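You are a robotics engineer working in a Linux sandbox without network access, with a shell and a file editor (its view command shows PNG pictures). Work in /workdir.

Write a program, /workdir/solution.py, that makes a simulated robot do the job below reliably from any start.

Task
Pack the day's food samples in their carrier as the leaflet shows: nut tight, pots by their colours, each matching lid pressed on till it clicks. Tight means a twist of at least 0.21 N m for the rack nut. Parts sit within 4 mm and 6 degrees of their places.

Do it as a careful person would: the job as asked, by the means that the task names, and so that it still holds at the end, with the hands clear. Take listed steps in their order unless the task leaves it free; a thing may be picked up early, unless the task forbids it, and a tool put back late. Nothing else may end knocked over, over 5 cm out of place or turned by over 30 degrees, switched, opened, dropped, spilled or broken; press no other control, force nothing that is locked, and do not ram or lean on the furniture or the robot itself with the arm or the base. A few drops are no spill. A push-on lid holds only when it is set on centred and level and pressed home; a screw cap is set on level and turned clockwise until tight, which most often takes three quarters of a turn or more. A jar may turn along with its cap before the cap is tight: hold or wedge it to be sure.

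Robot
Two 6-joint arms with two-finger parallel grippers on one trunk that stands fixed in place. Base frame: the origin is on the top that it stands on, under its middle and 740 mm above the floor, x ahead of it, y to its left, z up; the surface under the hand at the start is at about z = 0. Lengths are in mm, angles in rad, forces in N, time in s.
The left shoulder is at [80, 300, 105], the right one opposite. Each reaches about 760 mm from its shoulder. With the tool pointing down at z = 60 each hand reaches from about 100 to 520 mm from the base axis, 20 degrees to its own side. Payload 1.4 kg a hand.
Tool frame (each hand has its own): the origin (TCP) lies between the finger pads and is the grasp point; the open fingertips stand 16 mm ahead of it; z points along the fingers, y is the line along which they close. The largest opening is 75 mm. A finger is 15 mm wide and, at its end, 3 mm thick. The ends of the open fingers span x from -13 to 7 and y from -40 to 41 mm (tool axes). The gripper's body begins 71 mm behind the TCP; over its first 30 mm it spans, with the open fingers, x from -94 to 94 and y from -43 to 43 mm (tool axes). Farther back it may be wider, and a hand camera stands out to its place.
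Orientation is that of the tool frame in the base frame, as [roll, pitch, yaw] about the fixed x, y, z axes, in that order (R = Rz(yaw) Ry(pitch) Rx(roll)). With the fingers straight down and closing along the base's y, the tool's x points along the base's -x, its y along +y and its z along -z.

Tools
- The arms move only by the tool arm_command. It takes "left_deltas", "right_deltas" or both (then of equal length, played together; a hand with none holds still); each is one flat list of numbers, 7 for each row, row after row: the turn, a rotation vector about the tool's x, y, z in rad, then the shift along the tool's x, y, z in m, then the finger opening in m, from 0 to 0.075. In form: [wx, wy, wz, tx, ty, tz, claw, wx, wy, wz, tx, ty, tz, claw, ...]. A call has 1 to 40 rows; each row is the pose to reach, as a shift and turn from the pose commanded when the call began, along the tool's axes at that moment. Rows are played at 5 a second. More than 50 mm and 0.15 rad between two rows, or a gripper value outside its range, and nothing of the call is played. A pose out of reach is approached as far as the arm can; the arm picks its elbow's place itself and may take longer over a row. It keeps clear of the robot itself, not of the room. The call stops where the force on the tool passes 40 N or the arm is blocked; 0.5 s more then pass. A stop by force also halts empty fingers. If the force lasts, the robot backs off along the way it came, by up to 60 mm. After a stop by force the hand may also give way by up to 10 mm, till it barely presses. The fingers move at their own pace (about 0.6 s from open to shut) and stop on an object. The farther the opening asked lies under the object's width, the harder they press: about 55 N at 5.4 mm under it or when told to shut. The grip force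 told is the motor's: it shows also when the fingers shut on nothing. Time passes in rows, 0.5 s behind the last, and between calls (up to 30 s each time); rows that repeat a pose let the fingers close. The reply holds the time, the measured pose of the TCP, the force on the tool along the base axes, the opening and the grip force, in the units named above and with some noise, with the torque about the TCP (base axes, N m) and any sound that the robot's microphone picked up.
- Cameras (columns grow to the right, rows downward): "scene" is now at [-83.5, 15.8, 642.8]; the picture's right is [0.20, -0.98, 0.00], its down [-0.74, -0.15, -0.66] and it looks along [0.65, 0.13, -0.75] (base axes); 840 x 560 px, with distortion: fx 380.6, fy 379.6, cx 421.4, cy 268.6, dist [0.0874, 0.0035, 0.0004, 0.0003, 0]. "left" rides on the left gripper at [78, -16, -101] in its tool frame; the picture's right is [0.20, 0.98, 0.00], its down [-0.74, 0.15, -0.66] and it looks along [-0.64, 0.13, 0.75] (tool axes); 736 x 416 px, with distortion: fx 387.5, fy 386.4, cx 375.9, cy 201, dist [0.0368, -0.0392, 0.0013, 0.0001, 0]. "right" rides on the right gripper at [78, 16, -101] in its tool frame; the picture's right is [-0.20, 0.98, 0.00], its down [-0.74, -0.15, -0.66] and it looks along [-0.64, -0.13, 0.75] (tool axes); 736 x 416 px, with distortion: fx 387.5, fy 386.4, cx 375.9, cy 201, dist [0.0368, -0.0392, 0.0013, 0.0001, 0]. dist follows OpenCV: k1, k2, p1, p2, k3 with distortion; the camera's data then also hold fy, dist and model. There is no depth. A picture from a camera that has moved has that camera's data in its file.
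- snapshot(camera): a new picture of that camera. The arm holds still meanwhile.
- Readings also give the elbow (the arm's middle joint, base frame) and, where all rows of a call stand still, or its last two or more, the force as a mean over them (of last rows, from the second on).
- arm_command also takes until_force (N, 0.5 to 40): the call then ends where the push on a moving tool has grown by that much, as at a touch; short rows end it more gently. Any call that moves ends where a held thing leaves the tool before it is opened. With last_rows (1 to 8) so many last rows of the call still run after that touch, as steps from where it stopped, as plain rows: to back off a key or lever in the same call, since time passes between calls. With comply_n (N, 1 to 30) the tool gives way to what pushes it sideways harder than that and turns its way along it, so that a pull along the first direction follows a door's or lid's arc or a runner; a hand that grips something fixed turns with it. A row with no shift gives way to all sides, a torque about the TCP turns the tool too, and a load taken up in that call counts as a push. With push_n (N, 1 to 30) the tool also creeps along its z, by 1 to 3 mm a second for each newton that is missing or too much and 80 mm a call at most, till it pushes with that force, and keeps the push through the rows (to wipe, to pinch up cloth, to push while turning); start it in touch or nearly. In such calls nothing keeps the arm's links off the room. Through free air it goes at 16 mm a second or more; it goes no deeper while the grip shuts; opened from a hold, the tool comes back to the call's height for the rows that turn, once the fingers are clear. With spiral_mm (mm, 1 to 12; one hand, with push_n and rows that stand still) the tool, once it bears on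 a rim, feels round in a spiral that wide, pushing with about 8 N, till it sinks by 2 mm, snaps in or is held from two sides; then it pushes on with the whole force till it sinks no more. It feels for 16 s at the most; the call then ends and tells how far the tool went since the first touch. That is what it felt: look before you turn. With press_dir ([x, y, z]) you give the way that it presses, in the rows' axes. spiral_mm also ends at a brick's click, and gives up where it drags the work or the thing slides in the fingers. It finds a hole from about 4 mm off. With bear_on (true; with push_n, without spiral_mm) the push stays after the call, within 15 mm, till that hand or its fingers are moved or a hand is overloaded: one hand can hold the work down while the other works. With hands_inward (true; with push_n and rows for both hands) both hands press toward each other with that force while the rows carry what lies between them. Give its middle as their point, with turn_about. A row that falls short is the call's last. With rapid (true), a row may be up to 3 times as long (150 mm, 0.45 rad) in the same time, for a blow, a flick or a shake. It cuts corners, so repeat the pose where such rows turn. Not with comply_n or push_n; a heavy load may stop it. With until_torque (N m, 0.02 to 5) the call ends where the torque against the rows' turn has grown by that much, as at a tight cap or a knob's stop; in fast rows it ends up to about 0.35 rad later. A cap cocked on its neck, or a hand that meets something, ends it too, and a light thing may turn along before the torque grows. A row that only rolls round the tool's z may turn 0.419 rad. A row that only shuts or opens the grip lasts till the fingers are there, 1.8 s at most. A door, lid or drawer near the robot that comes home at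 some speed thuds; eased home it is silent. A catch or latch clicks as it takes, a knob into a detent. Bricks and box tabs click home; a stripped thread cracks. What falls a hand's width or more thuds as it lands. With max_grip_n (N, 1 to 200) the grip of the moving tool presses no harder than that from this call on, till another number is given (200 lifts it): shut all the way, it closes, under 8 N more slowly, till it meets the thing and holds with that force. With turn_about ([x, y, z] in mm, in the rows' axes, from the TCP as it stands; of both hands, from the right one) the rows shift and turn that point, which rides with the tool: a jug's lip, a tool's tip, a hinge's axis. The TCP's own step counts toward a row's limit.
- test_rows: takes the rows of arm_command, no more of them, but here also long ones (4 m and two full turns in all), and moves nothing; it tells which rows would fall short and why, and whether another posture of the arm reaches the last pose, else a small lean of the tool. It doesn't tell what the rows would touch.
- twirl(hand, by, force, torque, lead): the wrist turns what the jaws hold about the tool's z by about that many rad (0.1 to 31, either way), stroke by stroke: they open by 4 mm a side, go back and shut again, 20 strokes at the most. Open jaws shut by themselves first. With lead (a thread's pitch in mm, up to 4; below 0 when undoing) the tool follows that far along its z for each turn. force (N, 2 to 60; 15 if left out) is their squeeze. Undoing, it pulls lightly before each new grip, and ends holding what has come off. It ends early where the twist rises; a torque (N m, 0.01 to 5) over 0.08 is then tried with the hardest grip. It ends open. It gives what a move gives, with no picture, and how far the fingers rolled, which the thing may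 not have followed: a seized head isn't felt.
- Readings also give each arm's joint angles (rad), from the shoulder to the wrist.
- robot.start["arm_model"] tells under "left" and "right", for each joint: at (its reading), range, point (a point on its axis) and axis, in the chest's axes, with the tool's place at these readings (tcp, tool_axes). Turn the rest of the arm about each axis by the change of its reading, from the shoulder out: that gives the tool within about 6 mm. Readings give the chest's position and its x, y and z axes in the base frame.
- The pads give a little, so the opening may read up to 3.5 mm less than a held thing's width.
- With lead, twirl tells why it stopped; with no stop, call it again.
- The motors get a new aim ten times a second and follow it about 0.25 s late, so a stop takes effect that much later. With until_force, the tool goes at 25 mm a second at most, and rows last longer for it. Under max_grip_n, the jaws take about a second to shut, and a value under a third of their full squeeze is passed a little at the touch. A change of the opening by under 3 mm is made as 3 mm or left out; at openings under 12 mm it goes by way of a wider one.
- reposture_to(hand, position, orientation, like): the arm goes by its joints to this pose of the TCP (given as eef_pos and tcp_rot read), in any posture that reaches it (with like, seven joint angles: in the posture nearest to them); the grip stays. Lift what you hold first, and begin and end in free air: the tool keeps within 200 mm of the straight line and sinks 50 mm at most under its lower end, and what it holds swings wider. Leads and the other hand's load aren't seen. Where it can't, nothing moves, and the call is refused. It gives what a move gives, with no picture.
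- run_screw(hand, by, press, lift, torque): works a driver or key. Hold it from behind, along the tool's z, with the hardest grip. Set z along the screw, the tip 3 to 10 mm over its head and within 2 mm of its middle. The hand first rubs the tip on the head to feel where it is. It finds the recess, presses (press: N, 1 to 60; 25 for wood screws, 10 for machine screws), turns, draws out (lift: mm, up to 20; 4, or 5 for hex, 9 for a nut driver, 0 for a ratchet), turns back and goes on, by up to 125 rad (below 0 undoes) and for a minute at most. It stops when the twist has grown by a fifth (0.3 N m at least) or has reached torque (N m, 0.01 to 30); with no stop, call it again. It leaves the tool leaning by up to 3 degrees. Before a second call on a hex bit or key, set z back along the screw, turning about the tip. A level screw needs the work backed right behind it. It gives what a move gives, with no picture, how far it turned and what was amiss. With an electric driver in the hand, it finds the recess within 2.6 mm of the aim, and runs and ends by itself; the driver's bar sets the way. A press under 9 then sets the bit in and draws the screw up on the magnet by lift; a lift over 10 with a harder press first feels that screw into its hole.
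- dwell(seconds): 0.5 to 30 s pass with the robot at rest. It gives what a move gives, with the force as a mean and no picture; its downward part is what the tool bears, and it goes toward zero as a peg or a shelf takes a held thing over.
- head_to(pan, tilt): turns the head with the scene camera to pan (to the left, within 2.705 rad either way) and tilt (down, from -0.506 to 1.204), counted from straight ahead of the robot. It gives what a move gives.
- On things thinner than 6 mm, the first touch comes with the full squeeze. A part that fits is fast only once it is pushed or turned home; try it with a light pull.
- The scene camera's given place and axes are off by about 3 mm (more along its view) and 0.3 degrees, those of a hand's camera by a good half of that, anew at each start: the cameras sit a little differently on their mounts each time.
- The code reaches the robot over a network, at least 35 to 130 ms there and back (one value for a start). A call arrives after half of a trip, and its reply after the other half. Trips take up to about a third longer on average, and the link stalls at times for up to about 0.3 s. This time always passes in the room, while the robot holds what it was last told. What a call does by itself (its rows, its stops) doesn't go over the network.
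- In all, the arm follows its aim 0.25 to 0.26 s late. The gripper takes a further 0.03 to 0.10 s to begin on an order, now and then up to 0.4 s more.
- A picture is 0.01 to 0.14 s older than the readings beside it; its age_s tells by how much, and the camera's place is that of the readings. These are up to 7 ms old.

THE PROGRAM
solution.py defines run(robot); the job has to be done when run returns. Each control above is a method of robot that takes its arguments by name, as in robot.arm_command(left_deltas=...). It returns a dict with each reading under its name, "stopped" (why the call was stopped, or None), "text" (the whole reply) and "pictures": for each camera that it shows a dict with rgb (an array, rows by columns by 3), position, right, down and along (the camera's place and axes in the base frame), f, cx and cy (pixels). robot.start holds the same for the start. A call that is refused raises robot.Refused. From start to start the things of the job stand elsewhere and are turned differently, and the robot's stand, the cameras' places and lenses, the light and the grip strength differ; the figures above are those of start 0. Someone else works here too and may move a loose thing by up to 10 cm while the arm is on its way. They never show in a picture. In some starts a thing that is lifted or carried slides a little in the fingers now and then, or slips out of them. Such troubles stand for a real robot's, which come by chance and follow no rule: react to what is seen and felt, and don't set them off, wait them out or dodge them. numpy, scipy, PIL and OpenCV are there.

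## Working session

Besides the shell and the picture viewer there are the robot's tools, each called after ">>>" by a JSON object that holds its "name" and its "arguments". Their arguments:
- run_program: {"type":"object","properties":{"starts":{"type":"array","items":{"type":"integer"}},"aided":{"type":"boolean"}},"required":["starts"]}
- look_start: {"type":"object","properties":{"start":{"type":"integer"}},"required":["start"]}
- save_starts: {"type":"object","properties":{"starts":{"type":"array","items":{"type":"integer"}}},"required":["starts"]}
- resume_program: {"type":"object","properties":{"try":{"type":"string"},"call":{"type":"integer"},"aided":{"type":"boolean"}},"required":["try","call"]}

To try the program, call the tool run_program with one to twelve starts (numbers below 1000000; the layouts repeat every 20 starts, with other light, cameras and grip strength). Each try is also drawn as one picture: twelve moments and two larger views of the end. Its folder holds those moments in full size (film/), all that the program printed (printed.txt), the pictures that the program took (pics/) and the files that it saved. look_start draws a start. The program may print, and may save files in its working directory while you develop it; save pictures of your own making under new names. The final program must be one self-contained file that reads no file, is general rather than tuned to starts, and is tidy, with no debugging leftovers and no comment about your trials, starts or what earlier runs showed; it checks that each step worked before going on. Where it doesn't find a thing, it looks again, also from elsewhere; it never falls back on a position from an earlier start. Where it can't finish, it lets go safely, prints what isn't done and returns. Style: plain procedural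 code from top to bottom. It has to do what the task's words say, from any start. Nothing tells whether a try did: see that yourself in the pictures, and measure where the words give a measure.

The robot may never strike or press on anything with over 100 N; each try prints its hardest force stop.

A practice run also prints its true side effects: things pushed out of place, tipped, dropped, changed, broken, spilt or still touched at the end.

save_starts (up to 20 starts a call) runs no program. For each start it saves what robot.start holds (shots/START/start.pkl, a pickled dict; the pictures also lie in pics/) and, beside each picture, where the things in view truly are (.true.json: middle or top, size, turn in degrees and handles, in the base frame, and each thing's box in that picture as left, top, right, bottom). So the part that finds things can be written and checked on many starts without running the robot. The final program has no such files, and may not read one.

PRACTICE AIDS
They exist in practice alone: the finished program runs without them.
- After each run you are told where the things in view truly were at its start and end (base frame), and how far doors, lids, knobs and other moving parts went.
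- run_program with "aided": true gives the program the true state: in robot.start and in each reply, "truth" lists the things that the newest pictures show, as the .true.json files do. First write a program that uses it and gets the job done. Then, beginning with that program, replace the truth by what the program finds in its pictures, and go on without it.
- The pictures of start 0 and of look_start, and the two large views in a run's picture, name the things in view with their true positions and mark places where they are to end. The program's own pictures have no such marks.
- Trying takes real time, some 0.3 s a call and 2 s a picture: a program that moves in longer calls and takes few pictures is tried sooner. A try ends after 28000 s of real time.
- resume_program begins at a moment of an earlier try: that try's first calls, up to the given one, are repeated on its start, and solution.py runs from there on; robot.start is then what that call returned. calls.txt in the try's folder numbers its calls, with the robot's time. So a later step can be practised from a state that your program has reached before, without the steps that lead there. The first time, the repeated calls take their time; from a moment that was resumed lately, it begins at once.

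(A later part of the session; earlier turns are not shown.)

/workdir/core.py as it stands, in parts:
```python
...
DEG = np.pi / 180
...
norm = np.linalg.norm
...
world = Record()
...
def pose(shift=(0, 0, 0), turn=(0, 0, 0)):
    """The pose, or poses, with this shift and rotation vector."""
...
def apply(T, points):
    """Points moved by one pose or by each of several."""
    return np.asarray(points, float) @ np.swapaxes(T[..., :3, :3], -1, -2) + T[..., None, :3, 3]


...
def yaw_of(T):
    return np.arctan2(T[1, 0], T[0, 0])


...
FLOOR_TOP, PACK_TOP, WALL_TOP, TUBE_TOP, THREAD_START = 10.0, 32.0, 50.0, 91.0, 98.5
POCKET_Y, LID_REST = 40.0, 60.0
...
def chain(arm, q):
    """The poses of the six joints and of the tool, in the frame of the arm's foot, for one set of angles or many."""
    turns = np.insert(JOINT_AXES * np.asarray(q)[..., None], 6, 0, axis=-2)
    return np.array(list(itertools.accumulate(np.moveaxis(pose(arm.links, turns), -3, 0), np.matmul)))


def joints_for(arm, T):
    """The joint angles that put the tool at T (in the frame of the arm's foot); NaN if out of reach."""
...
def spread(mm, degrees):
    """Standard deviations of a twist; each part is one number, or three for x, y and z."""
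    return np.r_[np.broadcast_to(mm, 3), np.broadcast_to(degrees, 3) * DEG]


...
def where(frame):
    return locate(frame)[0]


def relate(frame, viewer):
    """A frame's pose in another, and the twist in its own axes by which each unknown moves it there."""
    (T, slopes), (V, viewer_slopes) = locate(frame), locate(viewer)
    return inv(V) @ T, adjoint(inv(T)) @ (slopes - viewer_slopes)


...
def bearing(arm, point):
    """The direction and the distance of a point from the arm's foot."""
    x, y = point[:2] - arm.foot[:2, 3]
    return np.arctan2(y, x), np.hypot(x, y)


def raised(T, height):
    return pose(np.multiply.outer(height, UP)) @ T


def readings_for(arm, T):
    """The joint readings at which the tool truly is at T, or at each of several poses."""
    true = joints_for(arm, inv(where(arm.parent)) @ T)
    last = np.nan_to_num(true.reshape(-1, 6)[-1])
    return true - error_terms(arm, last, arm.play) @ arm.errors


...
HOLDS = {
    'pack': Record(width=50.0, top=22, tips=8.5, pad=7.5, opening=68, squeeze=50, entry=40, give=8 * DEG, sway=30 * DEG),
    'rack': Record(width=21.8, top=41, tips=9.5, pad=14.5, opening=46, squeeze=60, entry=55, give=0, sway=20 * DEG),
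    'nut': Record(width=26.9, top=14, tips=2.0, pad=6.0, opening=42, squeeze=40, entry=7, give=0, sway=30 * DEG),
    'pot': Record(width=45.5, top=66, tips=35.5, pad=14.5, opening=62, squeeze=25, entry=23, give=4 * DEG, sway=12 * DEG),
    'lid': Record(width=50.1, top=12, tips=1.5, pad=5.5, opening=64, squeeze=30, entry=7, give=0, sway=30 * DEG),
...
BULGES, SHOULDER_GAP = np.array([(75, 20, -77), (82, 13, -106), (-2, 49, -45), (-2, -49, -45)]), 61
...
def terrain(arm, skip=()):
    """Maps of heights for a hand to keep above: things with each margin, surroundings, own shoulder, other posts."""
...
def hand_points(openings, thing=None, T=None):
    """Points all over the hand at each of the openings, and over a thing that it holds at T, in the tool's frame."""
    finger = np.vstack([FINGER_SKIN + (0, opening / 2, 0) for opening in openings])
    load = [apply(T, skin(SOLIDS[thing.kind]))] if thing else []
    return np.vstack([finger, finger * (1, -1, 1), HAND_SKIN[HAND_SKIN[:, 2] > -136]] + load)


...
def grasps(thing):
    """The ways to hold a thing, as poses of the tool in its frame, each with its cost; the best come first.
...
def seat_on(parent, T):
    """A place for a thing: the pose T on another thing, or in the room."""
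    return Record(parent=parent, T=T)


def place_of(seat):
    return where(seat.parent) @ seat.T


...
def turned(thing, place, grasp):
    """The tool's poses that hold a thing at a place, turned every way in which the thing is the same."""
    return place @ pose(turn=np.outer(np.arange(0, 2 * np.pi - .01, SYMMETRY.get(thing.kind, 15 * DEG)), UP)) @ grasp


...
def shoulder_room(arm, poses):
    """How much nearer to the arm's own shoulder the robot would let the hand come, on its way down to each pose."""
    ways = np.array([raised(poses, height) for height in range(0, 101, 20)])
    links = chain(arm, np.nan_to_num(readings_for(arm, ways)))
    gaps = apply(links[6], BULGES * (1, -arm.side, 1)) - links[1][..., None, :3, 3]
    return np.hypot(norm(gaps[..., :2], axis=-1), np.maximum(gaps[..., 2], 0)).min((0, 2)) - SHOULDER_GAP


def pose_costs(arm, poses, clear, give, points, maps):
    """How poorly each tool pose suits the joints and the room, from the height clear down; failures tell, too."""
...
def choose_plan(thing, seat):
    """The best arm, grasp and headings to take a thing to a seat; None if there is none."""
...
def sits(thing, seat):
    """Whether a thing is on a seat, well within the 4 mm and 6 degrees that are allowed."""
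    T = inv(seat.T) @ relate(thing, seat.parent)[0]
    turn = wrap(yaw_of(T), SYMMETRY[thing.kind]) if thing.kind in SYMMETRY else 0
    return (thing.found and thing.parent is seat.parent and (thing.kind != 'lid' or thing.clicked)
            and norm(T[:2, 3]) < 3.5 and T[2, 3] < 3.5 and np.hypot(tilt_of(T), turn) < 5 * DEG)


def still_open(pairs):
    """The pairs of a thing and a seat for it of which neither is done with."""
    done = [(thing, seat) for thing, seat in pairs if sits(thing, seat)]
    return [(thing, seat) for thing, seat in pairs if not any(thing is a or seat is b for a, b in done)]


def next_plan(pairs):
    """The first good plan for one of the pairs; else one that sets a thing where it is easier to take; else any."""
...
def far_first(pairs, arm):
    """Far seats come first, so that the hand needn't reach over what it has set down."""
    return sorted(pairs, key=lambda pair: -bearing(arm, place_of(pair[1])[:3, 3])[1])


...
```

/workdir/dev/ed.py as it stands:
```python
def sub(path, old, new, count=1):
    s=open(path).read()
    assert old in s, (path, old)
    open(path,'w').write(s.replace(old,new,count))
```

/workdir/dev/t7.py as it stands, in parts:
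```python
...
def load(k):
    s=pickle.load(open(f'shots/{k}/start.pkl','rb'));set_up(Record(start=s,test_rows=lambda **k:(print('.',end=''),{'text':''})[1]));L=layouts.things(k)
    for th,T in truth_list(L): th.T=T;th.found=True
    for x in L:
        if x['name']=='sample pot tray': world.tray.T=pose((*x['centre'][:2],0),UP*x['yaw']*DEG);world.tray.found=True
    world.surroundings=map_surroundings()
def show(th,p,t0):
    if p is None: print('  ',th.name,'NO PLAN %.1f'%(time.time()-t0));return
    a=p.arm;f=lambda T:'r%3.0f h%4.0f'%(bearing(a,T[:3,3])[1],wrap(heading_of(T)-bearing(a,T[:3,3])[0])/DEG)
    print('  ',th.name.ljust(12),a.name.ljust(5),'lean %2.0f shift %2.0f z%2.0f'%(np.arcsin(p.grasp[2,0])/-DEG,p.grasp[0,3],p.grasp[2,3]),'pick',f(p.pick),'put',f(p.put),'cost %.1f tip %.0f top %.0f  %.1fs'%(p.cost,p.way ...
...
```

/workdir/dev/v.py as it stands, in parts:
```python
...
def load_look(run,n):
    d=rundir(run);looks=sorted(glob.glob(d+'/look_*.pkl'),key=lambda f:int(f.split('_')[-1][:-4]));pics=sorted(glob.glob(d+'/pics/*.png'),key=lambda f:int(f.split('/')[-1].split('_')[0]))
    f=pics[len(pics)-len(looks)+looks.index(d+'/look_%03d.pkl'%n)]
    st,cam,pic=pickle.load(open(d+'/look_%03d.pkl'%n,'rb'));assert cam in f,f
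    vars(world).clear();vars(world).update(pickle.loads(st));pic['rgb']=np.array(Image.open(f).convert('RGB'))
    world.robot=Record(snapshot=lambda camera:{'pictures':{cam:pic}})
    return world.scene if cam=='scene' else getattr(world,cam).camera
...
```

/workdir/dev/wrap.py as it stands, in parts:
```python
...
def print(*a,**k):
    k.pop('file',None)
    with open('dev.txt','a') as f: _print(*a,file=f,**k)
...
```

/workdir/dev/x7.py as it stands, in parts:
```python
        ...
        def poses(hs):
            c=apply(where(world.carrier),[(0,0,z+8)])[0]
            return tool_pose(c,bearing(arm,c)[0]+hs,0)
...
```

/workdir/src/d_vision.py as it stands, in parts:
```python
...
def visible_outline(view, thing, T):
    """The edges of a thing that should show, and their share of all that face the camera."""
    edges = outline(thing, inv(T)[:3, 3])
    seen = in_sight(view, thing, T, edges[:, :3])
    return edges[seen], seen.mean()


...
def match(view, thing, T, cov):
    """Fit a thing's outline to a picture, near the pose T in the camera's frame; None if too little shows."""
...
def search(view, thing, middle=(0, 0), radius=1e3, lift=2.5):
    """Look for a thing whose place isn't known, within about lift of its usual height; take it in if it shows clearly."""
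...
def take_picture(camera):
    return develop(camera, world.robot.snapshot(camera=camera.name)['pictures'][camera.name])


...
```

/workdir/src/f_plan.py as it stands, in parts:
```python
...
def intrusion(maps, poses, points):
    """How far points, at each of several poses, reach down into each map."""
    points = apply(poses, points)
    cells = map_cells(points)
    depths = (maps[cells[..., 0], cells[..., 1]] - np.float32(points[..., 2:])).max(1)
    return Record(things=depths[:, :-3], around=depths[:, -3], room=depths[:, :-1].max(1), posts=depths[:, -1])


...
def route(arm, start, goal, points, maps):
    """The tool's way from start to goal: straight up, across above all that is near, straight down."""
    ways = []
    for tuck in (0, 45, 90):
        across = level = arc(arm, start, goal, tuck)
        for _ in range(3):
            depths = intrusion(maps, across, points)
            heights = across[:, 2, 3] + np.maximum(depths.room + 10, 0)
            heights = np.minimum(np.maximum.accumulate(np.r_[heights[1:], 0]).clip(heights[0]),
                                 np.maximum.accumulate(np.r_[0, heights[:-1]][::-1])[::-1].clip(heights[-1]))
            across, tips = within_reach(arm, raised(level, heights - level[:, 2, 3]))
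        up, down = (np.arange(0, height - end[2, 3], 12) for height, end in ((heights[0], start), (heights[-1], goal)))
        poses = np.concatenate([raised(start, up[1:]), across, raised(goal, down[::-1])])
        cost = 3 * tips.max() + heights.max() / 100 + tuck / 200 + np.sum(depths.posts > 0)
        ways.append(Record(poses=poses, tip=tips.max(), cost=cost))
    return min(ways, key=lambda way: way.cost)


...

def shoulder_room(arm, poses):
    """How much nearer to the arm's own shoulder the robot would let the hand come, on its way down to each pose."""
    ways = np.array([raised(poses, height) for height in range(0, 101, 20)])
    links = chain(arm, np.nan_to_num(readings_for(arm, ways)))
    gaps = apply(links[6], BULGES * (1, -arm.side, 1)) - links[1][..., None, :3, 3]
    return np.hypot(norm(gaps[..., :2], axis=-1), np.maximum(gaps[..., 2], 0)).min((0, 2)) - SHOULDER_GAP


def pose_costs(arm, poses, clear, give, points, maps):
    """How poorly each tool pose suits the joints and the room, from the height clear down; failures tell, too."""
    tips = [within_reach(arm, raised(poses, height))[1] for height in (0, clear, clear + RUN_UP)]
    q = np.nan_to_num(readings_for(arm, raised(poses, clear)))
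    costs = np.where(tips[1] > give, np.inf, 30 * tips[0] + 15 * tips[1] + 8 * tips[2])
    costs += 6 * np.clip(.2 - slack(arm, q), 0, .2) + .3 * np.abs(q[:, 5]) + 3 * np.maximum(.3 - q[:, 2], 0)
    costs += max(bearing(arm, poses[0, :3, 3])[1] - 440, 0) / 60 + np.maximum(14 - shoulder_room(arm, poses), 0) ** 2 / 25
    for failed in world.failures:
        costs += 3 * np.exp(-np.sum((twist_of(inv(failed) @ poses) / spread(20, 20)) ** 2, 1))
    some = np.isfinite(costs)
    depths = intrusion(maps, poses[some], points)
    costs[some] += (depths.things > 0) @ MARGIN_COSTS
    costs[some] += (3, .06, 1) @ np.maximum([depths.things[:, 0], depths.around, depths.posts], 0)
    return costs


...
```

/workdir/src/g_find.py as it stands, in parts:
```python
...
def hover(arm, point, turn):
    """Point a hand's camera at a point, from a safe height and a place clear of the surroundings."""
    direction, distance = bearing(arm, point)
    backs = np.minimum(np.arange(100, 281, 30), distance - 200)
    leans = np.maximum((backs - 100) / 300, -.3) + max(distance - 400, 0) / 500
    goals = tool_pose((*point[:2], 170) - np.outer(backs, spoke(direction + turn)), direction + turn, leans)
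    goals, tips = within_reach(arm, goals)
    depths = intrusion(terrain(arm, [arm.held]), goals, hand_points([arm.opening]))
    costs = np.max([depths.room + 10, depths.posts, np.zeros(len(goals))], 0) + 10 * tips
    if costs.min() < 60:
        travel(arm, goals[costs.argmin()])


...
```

```bash
cd /workdir && cat > /tmp/r1.py <<'E'
import sys,re; sys.path.insert(0,'/workdir/dev'); sys.path.insert(0,'/workdir')
from t1 import *
d='/workdir/runs/027_start39/'
log={l[0]:l for l in pickle.load(open(d+'log.pkl','rb'))}
import glob
looks=sorted(int(f.split('_')[-1][:-4]) for f in glob.glob(d+'look_*.pkl'))
def gaps(arm,q):
    links=chain(arm,q)
    g=apply(links[6],BULGES*(1,-arm.side,1))-links[1][...,None,:3,3]
    return np.hypot(norm(g[...,:2],axis=-1),np.maximum(g[...,2],0))-SHOULDER_GAP
for n,l in log.items():
    if 'out of reach' in l[3]['text'] and l[1]=='arm_command':
        k=max(x for x in looks if x<n)
        if k!=n-1: print(n,'not after look');continue
        st,_,_=pickle.load(open(d+'look_%03d.pkl'%k,'rb'));vars(world).clear();vars(world).update(pickle.loads(st))
        arm=world.left;rows=np.array(l[2]['left_deltas']).reshape(-1,7)
        T=chain(arm,arm.command)[6]@pose(rows[:,3:6]*1e3,rows[:,:3]);q=joints_for(arm,T)
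        r=int(re.search(r'row (\d+)',l[3]['text']).group(1))
        print(n,len(rows),'fail row',r,'tcp',T[r-1,:3,3].round(),'z end',T[-1,2,3].round(),'q',q[r-1],'gaps',gaps(arm,q[r-1]).round(),'min',gaps(arm,q).min().round(1),'err',(arm.errors[:6]/DEG).round(1))
print(arm.limits.T)
E
python3 /tmp/r1.py
```

```text
120 19 fail row 16 tcp [ 91. -62.  26.] z end 30.0 q [-0.94 -0.22  2.25  1.32 -0.08  0.56] gaps [-0. 19.  7. 80.] min -0.4 err [-0.3 -0.2 -0.3 -2.5 -1.9  3. ]
128 19 fail row 15 tcp [ 90. -62.  27.] z end 27.0 q [-0.83 -0.4   2.31  1.3   0.02  0.68] gaps [-0. 16.  1. 75.] min -0.3 err [-0.3 -0.2 -0.3 -2.4 -2.   3. ]
136 19 fail row 15 tcp [ 91. -63.  29.] z end 30.0 q [-0.95 -0.23  2.24  1.33 -0.08  0.55] gaps [ 1. 21.  8. 80.] min -0.4 err [-0.3 -0.2 -0.5 -2.4 -2.   3. ]
144 19 fail row 14 tcp [ 89. -75.  30.] z end 28.0 q [-0.74 -0.52  2.33  1.27  0.15  0.76] gaps [-2. 13.  5. 76.] min -2.4 err [-0.3 -0.2 -0.5 -2.4 -2.   3. ]
152 19 fail row 14 tcp [ 89. -62.  33.] z end 29.0 q [-0.95 -0.25  2.23  1.35 -0.08  0.55] gaps [ 0. 22.  7. 79.] min -1.8 err [-0.3 -0.2 -0.5 -2.4 -2.   3. ]
160 19 fail row 14 tcp [ 89. -75.  31.] z end 28.0 q [-0.74 -0.53  2.33  1.28  0.16  0.77] gaps [-2. 13.  4. 76.] min -1.9 err [-0.3 -0.2 -0.6 -2.4 -2.   3. ]
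168 19 fail row 16 tcp [ 90. -86.  22.] z end 27.0 q [-0.79 -0.47  2.34  1.21  0.15  0.71] gaps [-4.  8. 15. 81.] min -4.1 err [-0.3 -0.2 -0.5 -2.4 -2.   3. ]
176 19 fail row 16 tcp [ 90. -62.  26.] z end 30.0 q [-0.94 -0.22  2.25  1.32 -0.08  0.56] gaps [ 0. 19.  7. 80.] min 0.1 err [-0.3 -0.2 -0.6 -2.4 -2.   3. ]
184 19 fail row 15 tcp [ 90. -61.  29.] z end 29.0 q [-0.94 -0.23  2.25  1.33 -0.08  0.56] gaps [ 0. 20.  7. 79.] min -0.5 err [-0.3 -0.2 -0.6 -2.4 -2.   3. ]
192 19 fail row 13 tcp [ 88. -92.  34.] z end 28.0 q [-0.75 -0.54  2.32  1.24  0.22  0.74] gaps [-7.  7. 17. 81.] min -6.9 err [-0.3 -0.3 -0.5 -2.4 -2.   3. ]
200 19 fail row 14 tcp [ 89. -62.  30.] z end 26.0 q [-0.83 -0.41  2.3   1.31  0.03  0.69] gaps [ 0. 18.  0. 75.] min -0.1 err [-0.3 -0.3 -0.6 -2.4 -2.   3. ]
208 19 fail row 15 tcp [ 89. -62.  27.] z end 28.0 q [-0.82 -0.41  2.31  1.3   0.03  0.68] gaps [-1. 16.  0. 75.] min -0.8 err [-0.4 -0.3 -0.6 -2.4 -2.   2.9]
216 19 fail row 15 tcp [ 90. -63.  26.] z end 27.0 q [-0.83 -0.41  2.31  1.29  0.03  0.68] gaps [ 0. 16.  1. 76.] min 0.0 err [-0.4 -0.3 -0.5 -2.4 -2.   2.9]
224 19 fail row 15 tcp [ 90. -63.  27.] z end 28.0 q [-0.83 -0.4   2.31  1.29  0.03  0.69] gaps [ 0. 17.  1. 76.] min 0.3 err [-0.4 -0.3 -0.5 -2.4 -2.   2.9]
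232 19 fail row 15 tcp [ 90. -63.  27.] z end 27.0 q [-0.83 -0.41  2.31  1.29  0.03  0.68] gaps [-0. 16.  1. 75.] min -0.4 err [-0.4 -0.3 -0.5 -2.4 -2.   3. ]
240 19 fail row 16 tcp [ 90. -62.  23.] z end 27.0 q [-0.82 -0.4   2.32  1.27  0.02  0.68] gaps [-0. 14.  1. 75.] min -0.4 err [-0.4 -0.3 -0.5 -2.4 -2.   3. ]
[[-3.02 -1.54 -0.21 -1.3  -1.54 -2.06]
 [ 2.58  2.06  2.81  1.78  1.54  2.06]]
```

```bash
cd /workdir && cat > /tmp/r2.py <<'E'
import sys,re; sys.path.insert(0,'/workdir/dev'); sys.path.insert(0,'/workdir')
from t7 import *
d='/workdir/runs/027_start39/'
vars(world).update(pickle.load(open(d+'state_114.pkl','rb')))
th=world.packs[0];arm=world.left
print(where(th)[:3,3],yaw_of(where(th))/DEG,arm.foot[:3,3],where(arm.parent)[:3,3],[(v.kind,v.seat.T[:3,3]) for v in world.vacated])
hold=HOLDS['pack'];maps=terrain(arm,[th]);points=hand_points(np.arange(68,50,-6))
pocket=[seat_on(world.carrier, pose((0, y, FLOOR_TOP))) for y in (-POCKET_Y, POCKET_Y)]
pocket=[p for p in pocket if not sits(world.packs[1],p)][0]
spot=world.vacated[0].seat
rows=[]
for g,c in grasps(th):
    picks=turned(th,where(th),g)
    pc=pose_costs(arm,picks,hold.top-hold.tips+6,12*DEG,points,maps);room=shoulder_room(arm,picks);i=pc.argmin()
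    if pc[i]<12:
        puts=turned(th,place_of(pocket),g);a=pose_costs(arm,puts,45,hold.give,points,maps)
        puts=turned(th,place_of(spot),g);b=pose_costs(arm,puts,45,hold.give,points,maps)
        rows.append((c+pc[i],round(np.arcsin(g[2,0])/-DEG),round(g[0,3]),c,pc[i],room[i],a,b))
for r in sorted(rows,key=lambda r:r[0])[:40]: print('lean %d shift %d  g %.1f pick %.1f room %.0f'%r[1:6],'pocket',r[6],'spot',r[7])
t0=time.time();show(th,choose_plan(th,spot),t0)
E
python3 /tmp/r2.py
```

```text
[155.16 246.19   4.16] 90.2932771814193 [ 60.1 299.9   0. ] [ 52.53 297.91   2.22] [('pack', array([228.65, 220.98,   4.09])), ('pack', array([227.11, 222.32,   4.09]))]
lean 0 shift -18  g 0.3 pick 0.9 room 11 pocket [233.41 233.29] spot [5.09 4.6 ]
lean -5 shift -23  g 0.7 pick 0.5 room 15 pocket [220.35 220.26] spot [4.85 4.59]
lean -5 shift -29  g 0.8 pick 0.6 room 19 pocket [217.28 217.19] spot [4.99 4.59]
lean 0 shift -24  g 0.4 pick 0.9 room 16 pocket [216.28 216.21] spot [5.28 4.61]
lean -10 shift -22  g 0.9 pick 0.5 room 14 pocket [224.84 224.73] spot [4.83 4.57]
lean -5 shift -17  g 0.6 pick 0.9 room 11 pocket [236.91 236.79] spot [4.84 4.58]
lean -10 shift -28  g 1.0 pick 0.5 room 18 pocket [224.79 222.88] spot [4.84 4.58]
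lean -15 shift -22  g 1.2 pick 0.5 room 14 pocket [229.71 229.6 ] spot [4.81 4.55]
lean -5 shift -35  g 0.9 pick 0.8 room 23 pocket [197.66 197.57] spot [5.19 4.6 ]
lean -10 shift -34  g 1.1 pick 0.5 room 22 pocket [205.28 205.17] spot [4.85 4.58]
lean -15 shift -28  g 1.3 pick 0.5 room 18 pocket [229.67 228.99] spot [4.82 4.56]
lean 0 shift -30  g 0.5 pick 1.3 room 20 pocket [212.01 211.93] spot [5.47 4.61]
lean -10 shift -16  g 0.8 pick 1.0 room 10 pocket [240.7  240.58] spot [4.82 4.56]
lean -15 shift -34  g 1.4 pick 0.5 room 22 pocket [213.42 213.31] spot [4.83 4.56]
lean -20 shift -21  g 1.4 pick 0.4 room 13 pocket [235.56 235.42] spot [4.78 4.53]
lean -25 shift 34  g 1.8 pick 0.1 room 14 pocket [88.5  82.44] spot [8.08 4.63]
lean -30 shift 16  g 1.8 pick 0.2 room 13 pocket [259.86 262.01] spot [7.38 4.75]
lean -20 shift -27  g 1.5 pick 0.4 room 17 pocket [235.55 235.45] spot [4.79 4.54]
lean -30 shift 22  g 1.9 pick 0.1 room 15 pocket [87.36 89.65] spot [7.99 4.8 ]
lean -25 shift 40  g 1.9 pick 0.1 room 17 pocket [91.31 93.53] spot [8.07 4.66]
lean -25 shift 28  g 1.7 pick 0.3 room 12 pocket [80.77 78.62] spot [7.72 4.59]
lean -30 shift 28  g 2.0 pick 0.1 room 17 pocket [95.65 98.34] spot [8.65 5.12]
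lean -20 shift -33  g 1.6 pick 0.4 room 21 pocket [235.51 221.93] spot [4.81 4.55]
lean 5 shift -19  g 0.6 pick 1.6 room 12 pocket [227.41 227.3 ] spot [5.59 4.62]
lean -20 shift 39  g 1.6 pick 0.5 room 11 pocket [79.1  79.92] spot [7.5  4.48]
lean -30 shift 34  g 2.1 pick 0.1 room 20 pocket [101.75  99.19] spot [8.66 5.17]
lean -15 shift -16  g 1.1 pick 1.1 room 10 pocket [244.77 244.64] spot [4.8  4.54]
lean -30 shift 10  g 1.7 pick 0.5 room 11 pocket [276.07 261.14] spot [6.81 4.71]
lean -30 shift 40  g 2.2 pick 0.1 room 24 pocket [103.98 107.26] spot [8.65 5.22]
lean -25 shift -32  g 1.9 pick 0.4 room 20 pocket [242.28 231.01] spot [4.78 4.53]
lean -25 shift 22  g 1.6 pick 0.8 room 10 pocket [70.29 71.46] spot [7.03 4.55]
lean -10 shift -40  g 2.0 pick 0.5 room 26 pocket [205.23 196.89] spot [4.92 4.59]
lean 0 shift -12  g 0.2 pick 2.4 room 7 pocket [259.05 276.04] spot [4.89 4.59]
lean -20 shift 45  g 2.5 pick 0.1 room 13 pocket [91.71 92.9 ] spot [7.49 4.48]
lean -30 shift 4  g 1.6 pick 1.1 room 9 pocket [276.07 277.26] spot [5.45 4.67]
lean -15 shift -40  g 2.2 pick 0.5 room 26 pocket [213.39 213.32] spot [4.84 4.57]
lean -5 shift -41  g 1.7 pick 1.1 room 27 pocket [188.47 188.4 ] spot [5.38 4.61]
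lean -20 shift 33  g 1.5 pick 1.3 room 9 pocket [66.85 67.21] spot [7.5  4.49]
lean -25 shift -26  g 1.8 pick 1.1 room 16 pocket [242.32 242.33] spot [4.77 4.52]
lean -25 shift 46  g 2.8 pick 0.1 room 20 pocket [101.81 104.13] spot [8.06 4.71]
   cold pack 1 NO PLAN 7.6
```

```bash
cd /workdir && cp -r src /tmp/src_ctx7 && cat dev/ed.py && cat > /tmp/e1.py <<'E'
import sys; sys.path.insert(0,'/workdir/dev')
from ed import sub
f='/workdir/src/f_plan.py'
sub(f,"""    return Record(things=depths[:, :-3], around=depths[:, -3], room=depths[:, :-1].max(1), posts=depths[:, -1])
""","""    return Record(things=depths[:, :-3], around=depths[:, -3], room=depths[:, :-2].max(1), shoulder=depths[:, -2],
                  posts=depths[:, -1])


def shoulder_room(arm, poses):
    \"\"\"How much nearer to the arm's own shoulder the robot would let the hand come at each pose.\"\"\"
    links = chain(arm, np.nan_to_num(readings_for(arm, poses)))
    gaps = apply(links[6], BULGES * (1, -arm.side, 1)) - links[1][:, None, :3, 3]
    return np.hypot(norm(gaps[..., :2], axis=-1), np.maximum(gaps[..., 2], 0)).min(1) - SHOULDER_GAP
""")
sub(f,'''def shoulder_room(arm, poses):
    """How much nearer to the arm's own shoulder the robot would let the hand come, on its way down to each pose."""
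    ways = np.array([raised(poses, height) for height in range(0, 101, 20)])
    links = chain(arm, np.nan_to_num(readings_for(arm, ways)))
    gaps = apply(links[6], BULGES * (1, -arm.side, 1)) - links[1][..., None, :3, 3]
    return np.hypot(norm(gaps[..., :2], axis=-1), np.maximum(gaps[..., 2], 0)).min((0, 2)) - SHOULDER_GAP


''','')
sub(f,"for tuck in (0, 45, 90):","for tuck in (0, 45, 90, -60):")
sub(f,"""        cost = 3 * tips.max() + heights.max() / 100 + tuck / 200 + np.sum(depths.posts > 0)
""","""        cost = 3 * tips.max() + heights.max() / 100 + abs(tuck) / 200 + np.sum(depths.posts > 0)
        cost += np.sum(depths.shoulder > 0) / 3 + np.sum(shoulder_room(arm, across) < 8)
""")
sub(f,"""    costs += max(bearing(arm, poses[0, :3, 3])[1] - 440, 0) / 60 + np.maximum(14 - shoulder_room(arm, poses), 0) ** 2 / 25
""","""    costs += max(bearing(arm, poses[0, :3, 3])[1] - 440, 0) / 60 + np.maximum(14 - shoulder_room(arm, poses), 0) ** 3 / 100
""")
sub('/workdir/src/g_find.py',"np.max([depths.room + 10, depths.posts, np.zeros(len(goals))], 0)","np.max([depths.room + 10, depths.shoulder + 10, depths.posts, np.zeros(len(goals))], 0)")
E
python3 /tmp/e1.py && dev/build.sh && cat > /tmp/r3.py <<'E'
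import sys,re; sys.path.insert(0,'/workdir/dev'); sys.path.insert(0,'/workdir')
from t7 import *
d='/workdir/runs/027_start39/'
for n in (42,114):
    vars(world).clear();vars(world).update(pickle.load(open(d+'state_%03d.pkl'%n,'rb')))
    pockets=[seat_on(world.carrier, pose((0, y, FLOOR_TOP))) for y in (-POCKET_Y, POCKET_Y)]
    packs = far_first([(pack, pocket) for pocket in pockets for pack in world.packs], world.left)
    t0=time.time();p=next_plan(still_open(packs));show(p.thing,p,t0);print(p.seat.parent is None,shoulder_room(p.arm,p.way.poses).round(),p.way.poses[:,2,3].round())
E
python3 /tmp/r3.py; grep -h slanted runs/02[67]*/dev.txt
```

```text
def sub(path, old, new, count=1):
    s=open(path).read()
    assert old in s, (path, old)
    open(path,'w').write(s.replace(old,new,count))
   cold pack 2  left  lean 10 shift 34 z26 pick r203 h -56 put r429 h  75 cost 3.5 tip 6 top 147  6.2s
False [ 63.  64.  64.  70.  74.  78.  82.  85.  88.  97.  99. 102. 106. 110. 116. 122. 130. 138. 148. 159. 171. 188. 202. 234. 241. 245. 249. 254. 260. 263. 269. 274. 280. 287. 291. 298. 303. 300. 298.
 296. 294. 293.] [ 42.  54.  56.  56.  56.  56.  56.  56.  56.  89.  89.  89.  89.  89.  89.  89.  89.  89.  89.  89.  89.  99.  99. 142. 144. 144. 144. 144. 145. 145. 146. 146. 147. 147. 147. 147. 141. 129. 117.
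 105.  93.  81.]
   cold pack 1  left  lean  0 shift -18 z25 pick r119 h 127 put r177 h -70 cost 7.3 tip 0 top 92  13.4s
True [ 11.  17.  22.  27.  31.  35.  39.  43.  47.  51.  61.  66.  72.  80.  87.  96. 105.  96.  87.  79.  73.  69.  68.  60.  62.  65.  69.  72.  74.  68.  63.  58.  53.  49.] [39. 39. 39. 39. 39. 55. 55. 55. 55. 55. 92. 92. 92. 92. 92. 92. 92. 92. 92. 92. 92. 92. 92. 74. 74. 74. 74. 74. 74. 74. 74. 74. 74. 74.]
  lower_in slanted: off [-1.1  0.2 27.3] F [-2.3, 3.0, -2.4]
  lower_in slanted: off [-0.9  0.2 25.5] F [0.0, 2.1, -2.6]
  lower_in slanted: off [ 0.3  2.6 26.6] F [-2.3, 2.9, -2.6]
  lower_in slanted: off [ 0.9  3.3 25.4] F [0.2, -0.1, -1.6]
  lower_in slanted: off [ 0.9  0.2 26.1] F [-0.9, 1.1, -2.0]
  lower_in slanted: off [-0.4 -1.  28. ] F [-0.6, 1.2, -2.9]
  lower_in slanted: off [-1.8  0.9 26. ] F [-2.4, 5.1, -2.7]
  lower_in slanted: off [-0.5  0.2 27.1] F [-1.2, 2.9, -2.7]
  lower_in slanted: off [-0.2 -1.  26.8] F [1.1, 0.2, -1.9]
  lower_in slanted: off [-0.2 -1.6 26.1] F [0.2, 0.9, -2.4]
  lower_in slanted: off [-1.4 -0.1 26.9] F [0.7, 0.1, -1.5]
  lower_in slanted: off [-1.3 -1.6 26. ] F [-1.1, 3.7, -2.6]
  lower_in slanted: off [ 9.6  0.2 36.9] F [-1.5, 3.2, -0.2]
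  lower_in slanted: off [-2.2  0.6 26.7] F [-0.7, -0.1, -0.9]
  lower_in slanted: off [-4.2 -2.6 38.7] F [1.1, -1.3, 2.3]
  lower_in slanted: off [-2.1 -0.6 27.7] F [-1.2, 1.6, -2.5]
```

```bash
cd /workdir && sed -n '/PLAN cold pack 2/,/swung/p' runs/027_start39/dev.txt | head -40 | cut -c1-200; ls runs/027_start39/look_0[5-8]*; python3 dev/v.py 027_start39 58 75
```

```text
PLAN cold pack 2 left open 68 lean 10 shift 34 z26 pick r203 h -56 put r429 h  75 cost 3.5 tip 6 top 147 
  look 45 left: carrier 0.86/0.3 1.8,0.1 | rack 0.97/0.5 0.7,0.1 | cp1 1.00/0.3 1.4,0.8 | cp2 1.00/0.6 0.5,0.1
  look 47 left: rack 0.94/0.4 1.5,0.3 | cp1 0.88/0.3 0.2,0.5 | cp2 0.98/0.6 0.1,0.0
    rehearse at 22: track [ 0.3 -0.2  0.3] miss [0.1 1.  0.1] rot [ 0.  -0.1  0.4] trim [-1. -5. -2.  1.  2.  3.]
  look 49 left: rack 0.92/0.3 0.6,0.1 | cp1 0.83/0.4 0.4,0.2 | cp2 0.95/0.6 0.1,0.0
    rehearse at 0: track [ 0.2 -0.2 -0.4] miss [-0.3 -0.1 -0.4] rot [0.  0.3 0.2] trim [ -2. -10.   0.  -0.  -0.   4.]
  gripped 49.5
== checkpoint 50 gripped t=167 cpu 48
  look 53 left: carrier 0.99/0.3 1.2,0.2 | rack 0.94/0.7 0.4,0.1 | cp2 0.87/0.6 0.2,0.1
  look 55 left: carrier 0.97/0.3 1.1,0.1 | rack 0.95/0.7 0.1,0.0 | cp2 0.87/0.6 0.0,0.1
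    rehearse at 52: track [-1.9  1.4  0. ] miss [-1.   1.5  0.3] rot [ 0.2 -0.3 -0.1] trim [-3. -5. -6.  1.  7.  1.]
  look 57 left: carrier 0.94/0.3 0.3,0.0 | rack 0.97/0.7 0.1,0.0 | cp2 0.87/0.6 0.0,0.0
    rehearse at 45: track [ 0.2  0.6 -0.1] miss [0.2 0.6 0.2] rot [ 0.  -0.2  0.3] trim [-3. -5. -7.  2.  9.  6.]
  lower_in slanted: off [ 9.6  0.2 36.9] F [-1.5, 3.2, -0.2]
  lower_in left 30.1 off [-7.8 -2.7 30.1]
JIGGLE cold pack 2 2
== checkpoint 61 jiggle t=194 cpu 50
  lower_in left 9.0 off [-2.3 -0.1  9. ]
JIGGLE cold pack 2 2
== checkpoint 67 jiggle t=207 cpu 50
  lower_in left 7.7 off [ 0.4 -0.9  7.7]
JIGGLE cold pack 2 4
== checkpoint 69 jiggle t=212 cpu 50
  lower_in left 7.5 off [ 1.  -0.4  7.5]
STUCK cold pack 2
    cold pack 2: true [270.0, -65.0] z[10.0, 66.0] yaw 20.0 tilt 13 est [272.8 -64.6  17. ] yaw -160.5
== checkpoint 71 stuck t=218 cpu 50
  look 73 left: carrier 0.90/0.3 1.2,0.2 | rack 0.94/0.7 0.4,0.1 | cp2 0.89/0.6 10.3,13.8
the cold pack 2 has swung in the fingers
PLAN cold pack 2 left open 68 lean  0 shift 24 z25 pick r196 h -59 put r415 h -97 cost 2.7 tip 6 top 145 
  look 91 left: rack 0.98/0.6 0.8,0.1 | cp1 1.00/0.3 0.4,0.1 | cp2 1.00/0.6 0.3,0.1
  look 93 left: rack 0.98/0.4 0.3,0.1 | cp1 0.86/0.4 0.1,0.1 | cp2 0.97/0.6 0.1,0.0
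    rehearse at 22: track [ 1.5 -0.3  1.4] miss [ 1.8 -0.4  1.5] rot [-0.3 -0.5 -0.1] trim [-3. -2. -3. -2.  0.  1.]
  look 95 left: rack 0.94/0.3 0.3,0.1 | cp1 0.90/0.3 0.1,0.1 | cp2 0.95/0.7 0.0,0.0
    rehearse at 0: track [-0.2 -0.5  0.3] miss [-0.5 -0.4  0.2] rot [0.1 0.1 0.1] trim [-1. -2. -1. -4.  0.  5.]
  gripped 49.5
== checkpoint 96 gripped t=284 cpu 69
  look 99 left: carrier 0.91/0.3 1.3,0.2 | cp2 0.91/0.6 0.2,0.2 | rlid 0.98/1.0 1.3,0.1 | blid 0.89/0.3 0.6,0.0 | ylid 0.95/1.0 0.1,0.0 | gpot 0.80/0.5 0.1,0.0 | ypot 0.76/0.7 0.2,0.1
  look 101 left: carrier 0.86/0.3 1.1,0.1 | cp2 0.85/0.6 0.1,0.0 | rlid 0.95/1.0 0.0,0.0 | ylid 0.90/1.0 0.1,0.0 | gpot 0.84/0.4 0.4,0.3 | ypot 0.91/0.4 0.2,0.1
    rehearse at 52: track [-0.6 -0.6 -1.9] miss [-0.   0.3 -1.9] rot [-0.1  0.7  0.1] trim [ -4.  -5.  -2.  -6. -12.   0.]
runs/027_start39/look_053.pkl
runs/027_start39/look_055.pkl
runs/027_start39/look_057.pkl
runs/027_start39/look_073.pkl
runs/027_start39/look_076.pkl
runs/027_start39/look_078.pkl
runs/027_start39/look_080.pkl
runs/027_start39/look_088.pkl
runs/027_start39/look_089.pklTraceback (most recent call last):
  File "/workdir/dev/v.py", line 21, in <module>
    v=look(load_look(sys.argv[1],n));print(n,{k:x for k,x in v.shows.items() if x is not None});im=overlay(v,2)
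           ~~~~~~~~~^^^^^^^^^^^^^^^
  File "/workdir/dev/v.py", line 8, in load_look
    f=pics[len(pics)-len(looks)+looks.index(d+'/look_%03d.pkl'%n)]
                                ~~~~~~~~~~~^^^^^^^^^^^^^^^^^^^^^^
ValueError: '/workdir/runs/027_start39/look_058.pkl' is not in list
```

```bash
cd /workdir && python3 dev/v.py 027_start39 57 73
```

```text
57 {'carrier': True, 'rack': True, 'cold pack 2': True}
73 {'carrier': True, 'rack': True, 'cold pack 2': True}
```

View /workdir/v/m.png

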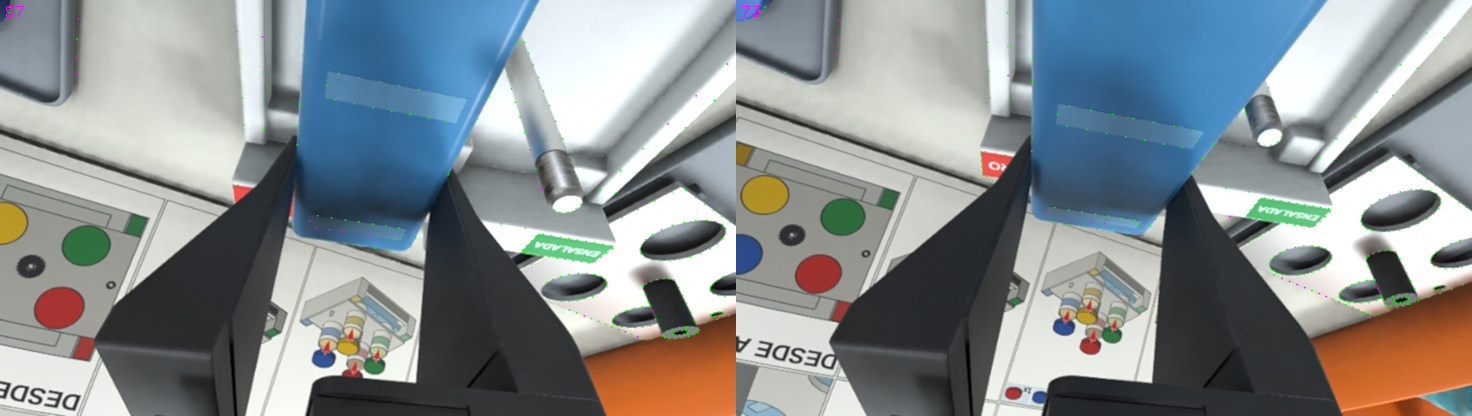

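```bash
cd /workdir && sed -n '/PLAN green pot/,/swung/p' runs/027_start10/dev.txt | head -24 | cut -c1-200
```

```text
PLAN green pot right open 62 lean  5 shift -0 z52 pick r291 h   3 put r377 h  26 cost 0.4 tip 0 top 135 
  look 258 right: blid 0.94/0.8 1.0,0.1 | glid 0.98/1.0 0.2,0.0 | gpot 0.76/0.8 0.0,0.0 | ptray 0.91/0.4 0.2,0.1
  look 260 right: blid 0.97/0.6 0.3,0.1 | glid 0.98/1.0 0.1,0.0 | gpot 0.69/0.9 0.1,0.0 | ptray 1.00/0.4 0.2,0.0
    rehearse at 38: track [ 2.2 -0.4  6. ] miss [ 2.2 -0.2  6. ] rot [ 0.3 -1.  -0. ] trim [-1. -4.  3. -0.  1. -3.]
  look 262 right: blid 0.92/0.4 1.1,0.1 | glid 0.82/0.7 0.3,0.1 | gpot 0.65/1.0 0.2,0.1 | ptray 0.97/0.4 0.2,0.0
    rehearse at 0: track [-0.7  0.3 -0. ] miss [-0.5 -0.7  0. ] rot [ 0.1 -0.3  0.2] trim [-2.  4. -7.  8.  3.  3.]
  gripped 44.2
== checkpoint 263 gripped t=755 cpu 82
  look 266 right: rpot 0.78/0.9 0.8,0.4 | gpot 0.71/0.8 1.1,0.4 | nut 0.80/0.5 0.5,0.0
  look 268 right: rpot 0.80/0.8 0.5,0.2 | gpot 0.71/0.8 0.1,0.0 | nut 0.83/0.6 0.1,0.0
    rehearse at 35: track [ 0.   1.  -0.5] miss [ 0.   1.3 -0.7] rot [-0.5  0.2  0.1] trim [-1. -6.  6. -3.  3.  2.]
  look 270 right: rpot 0.82/0.8 0.3,0.1 | gpot 0.69/0.8 0.0,0.0 | nut 0.72/0.7 0.1,0.0
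    rehearse at 28: track [-0.3 -0.8 -0.7] miss [-0.1 -0.8 -0.5] rot [ 0.2 -0.1 -0.2] trim [ 1. -1. -5.  6.  3.  1.]
  lower_in left 19.5 off [-1.2  2.6 19.5]
JIGGLE green pot 2
== checkpoint 273 jiggle t=782 cpu 84
  lower_in left 19.6 off [ 1.1  1.  19.6]
JIGGLE green pot 4
== checkpoint 275 jiggle t=788 cpu 84
  lower_in left 18.4 off [ 0.1  3.  18.4]
STUCK green pot
    green pot: true [202.0, 51.0] z[48.0, 122.0] yaw -16.0 tilt 9 est [203.2  54.2  50.4] yaw -130.9
== checkpoint 277 stuck t=793 cpu 84
  look 279 right: rpot 0.75/0.9 0.2,0.1 | gpot 0.65/0.8 7.6,9.6 | nut 0.82/0.5 0.1,0.0
```

```bash
cd /workdir && python3 dev/v.py 027_start10 270 279 && cat > /tmp/r4.py <<'E'
import sys,re; sys.path.insert(0,'/workdir/dev'); sys.path.insert(0,'/workdir')
from v import *
for n in (266,270):
    cam=load_look('027_start10',n);v=take_picture(cam)
    for th in (world.carrier,world.rack):
        T,H=relate(th,cam);cov=H@world.cov@H.T;e,sh=visible_outline(v,th,T);f=match(v,th,T,cov+np.diag(spread(.4,.2)**2))
        print(n,th.name,len(e),round(sh,2),f and (round(f.merit,2),f.twist[:3],f.twist[3:]/DEG))
    T,H=relate(world.right.held,world.rack);print(T[:3,3],np.sqrt(np.diag(H@world.cov@H.T))[:3],world.rack.T[:3,3],yaw_of(world.rack.T)/DEG)
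E
python3 /tmp/r4.py
```

```text
270 {'red pot': True, 'green pot': True, 'nut': True}
279 {'red pot': True, 'green pot': True, 'nut': True}
266 carrier 22 0.09 (np.float64(1.0), array([-0.63, -0.05, -0.44]), array([-0.06, -0.03, -0.03]))
266 rack 34 0.15 (np.float64(1.0), array([ 0.53,  0.12, -0.27]), array([-0.05, -0.  ,  0.06]))
[42.87 39.87 32.06] [1.65 1.65 1.67] [-0.78 -0.41 50.31] 179.74260627111536
270 carrier 21 0.09 (np.float64(1.0), array([-0.02, -0.05, -0.77]), array([-0.16, -0.12, -0.12]))
270 rack 35 0.16 (np.float64(0.97), array([-0.2 ,  0.14, -0.46]), array([0.06, 0.06, 0.  ]))
[44.73 39.18  8.95] [0.52 0.46 0.53] [-0.78 -0.41 50.31] 179.7428310813526
```

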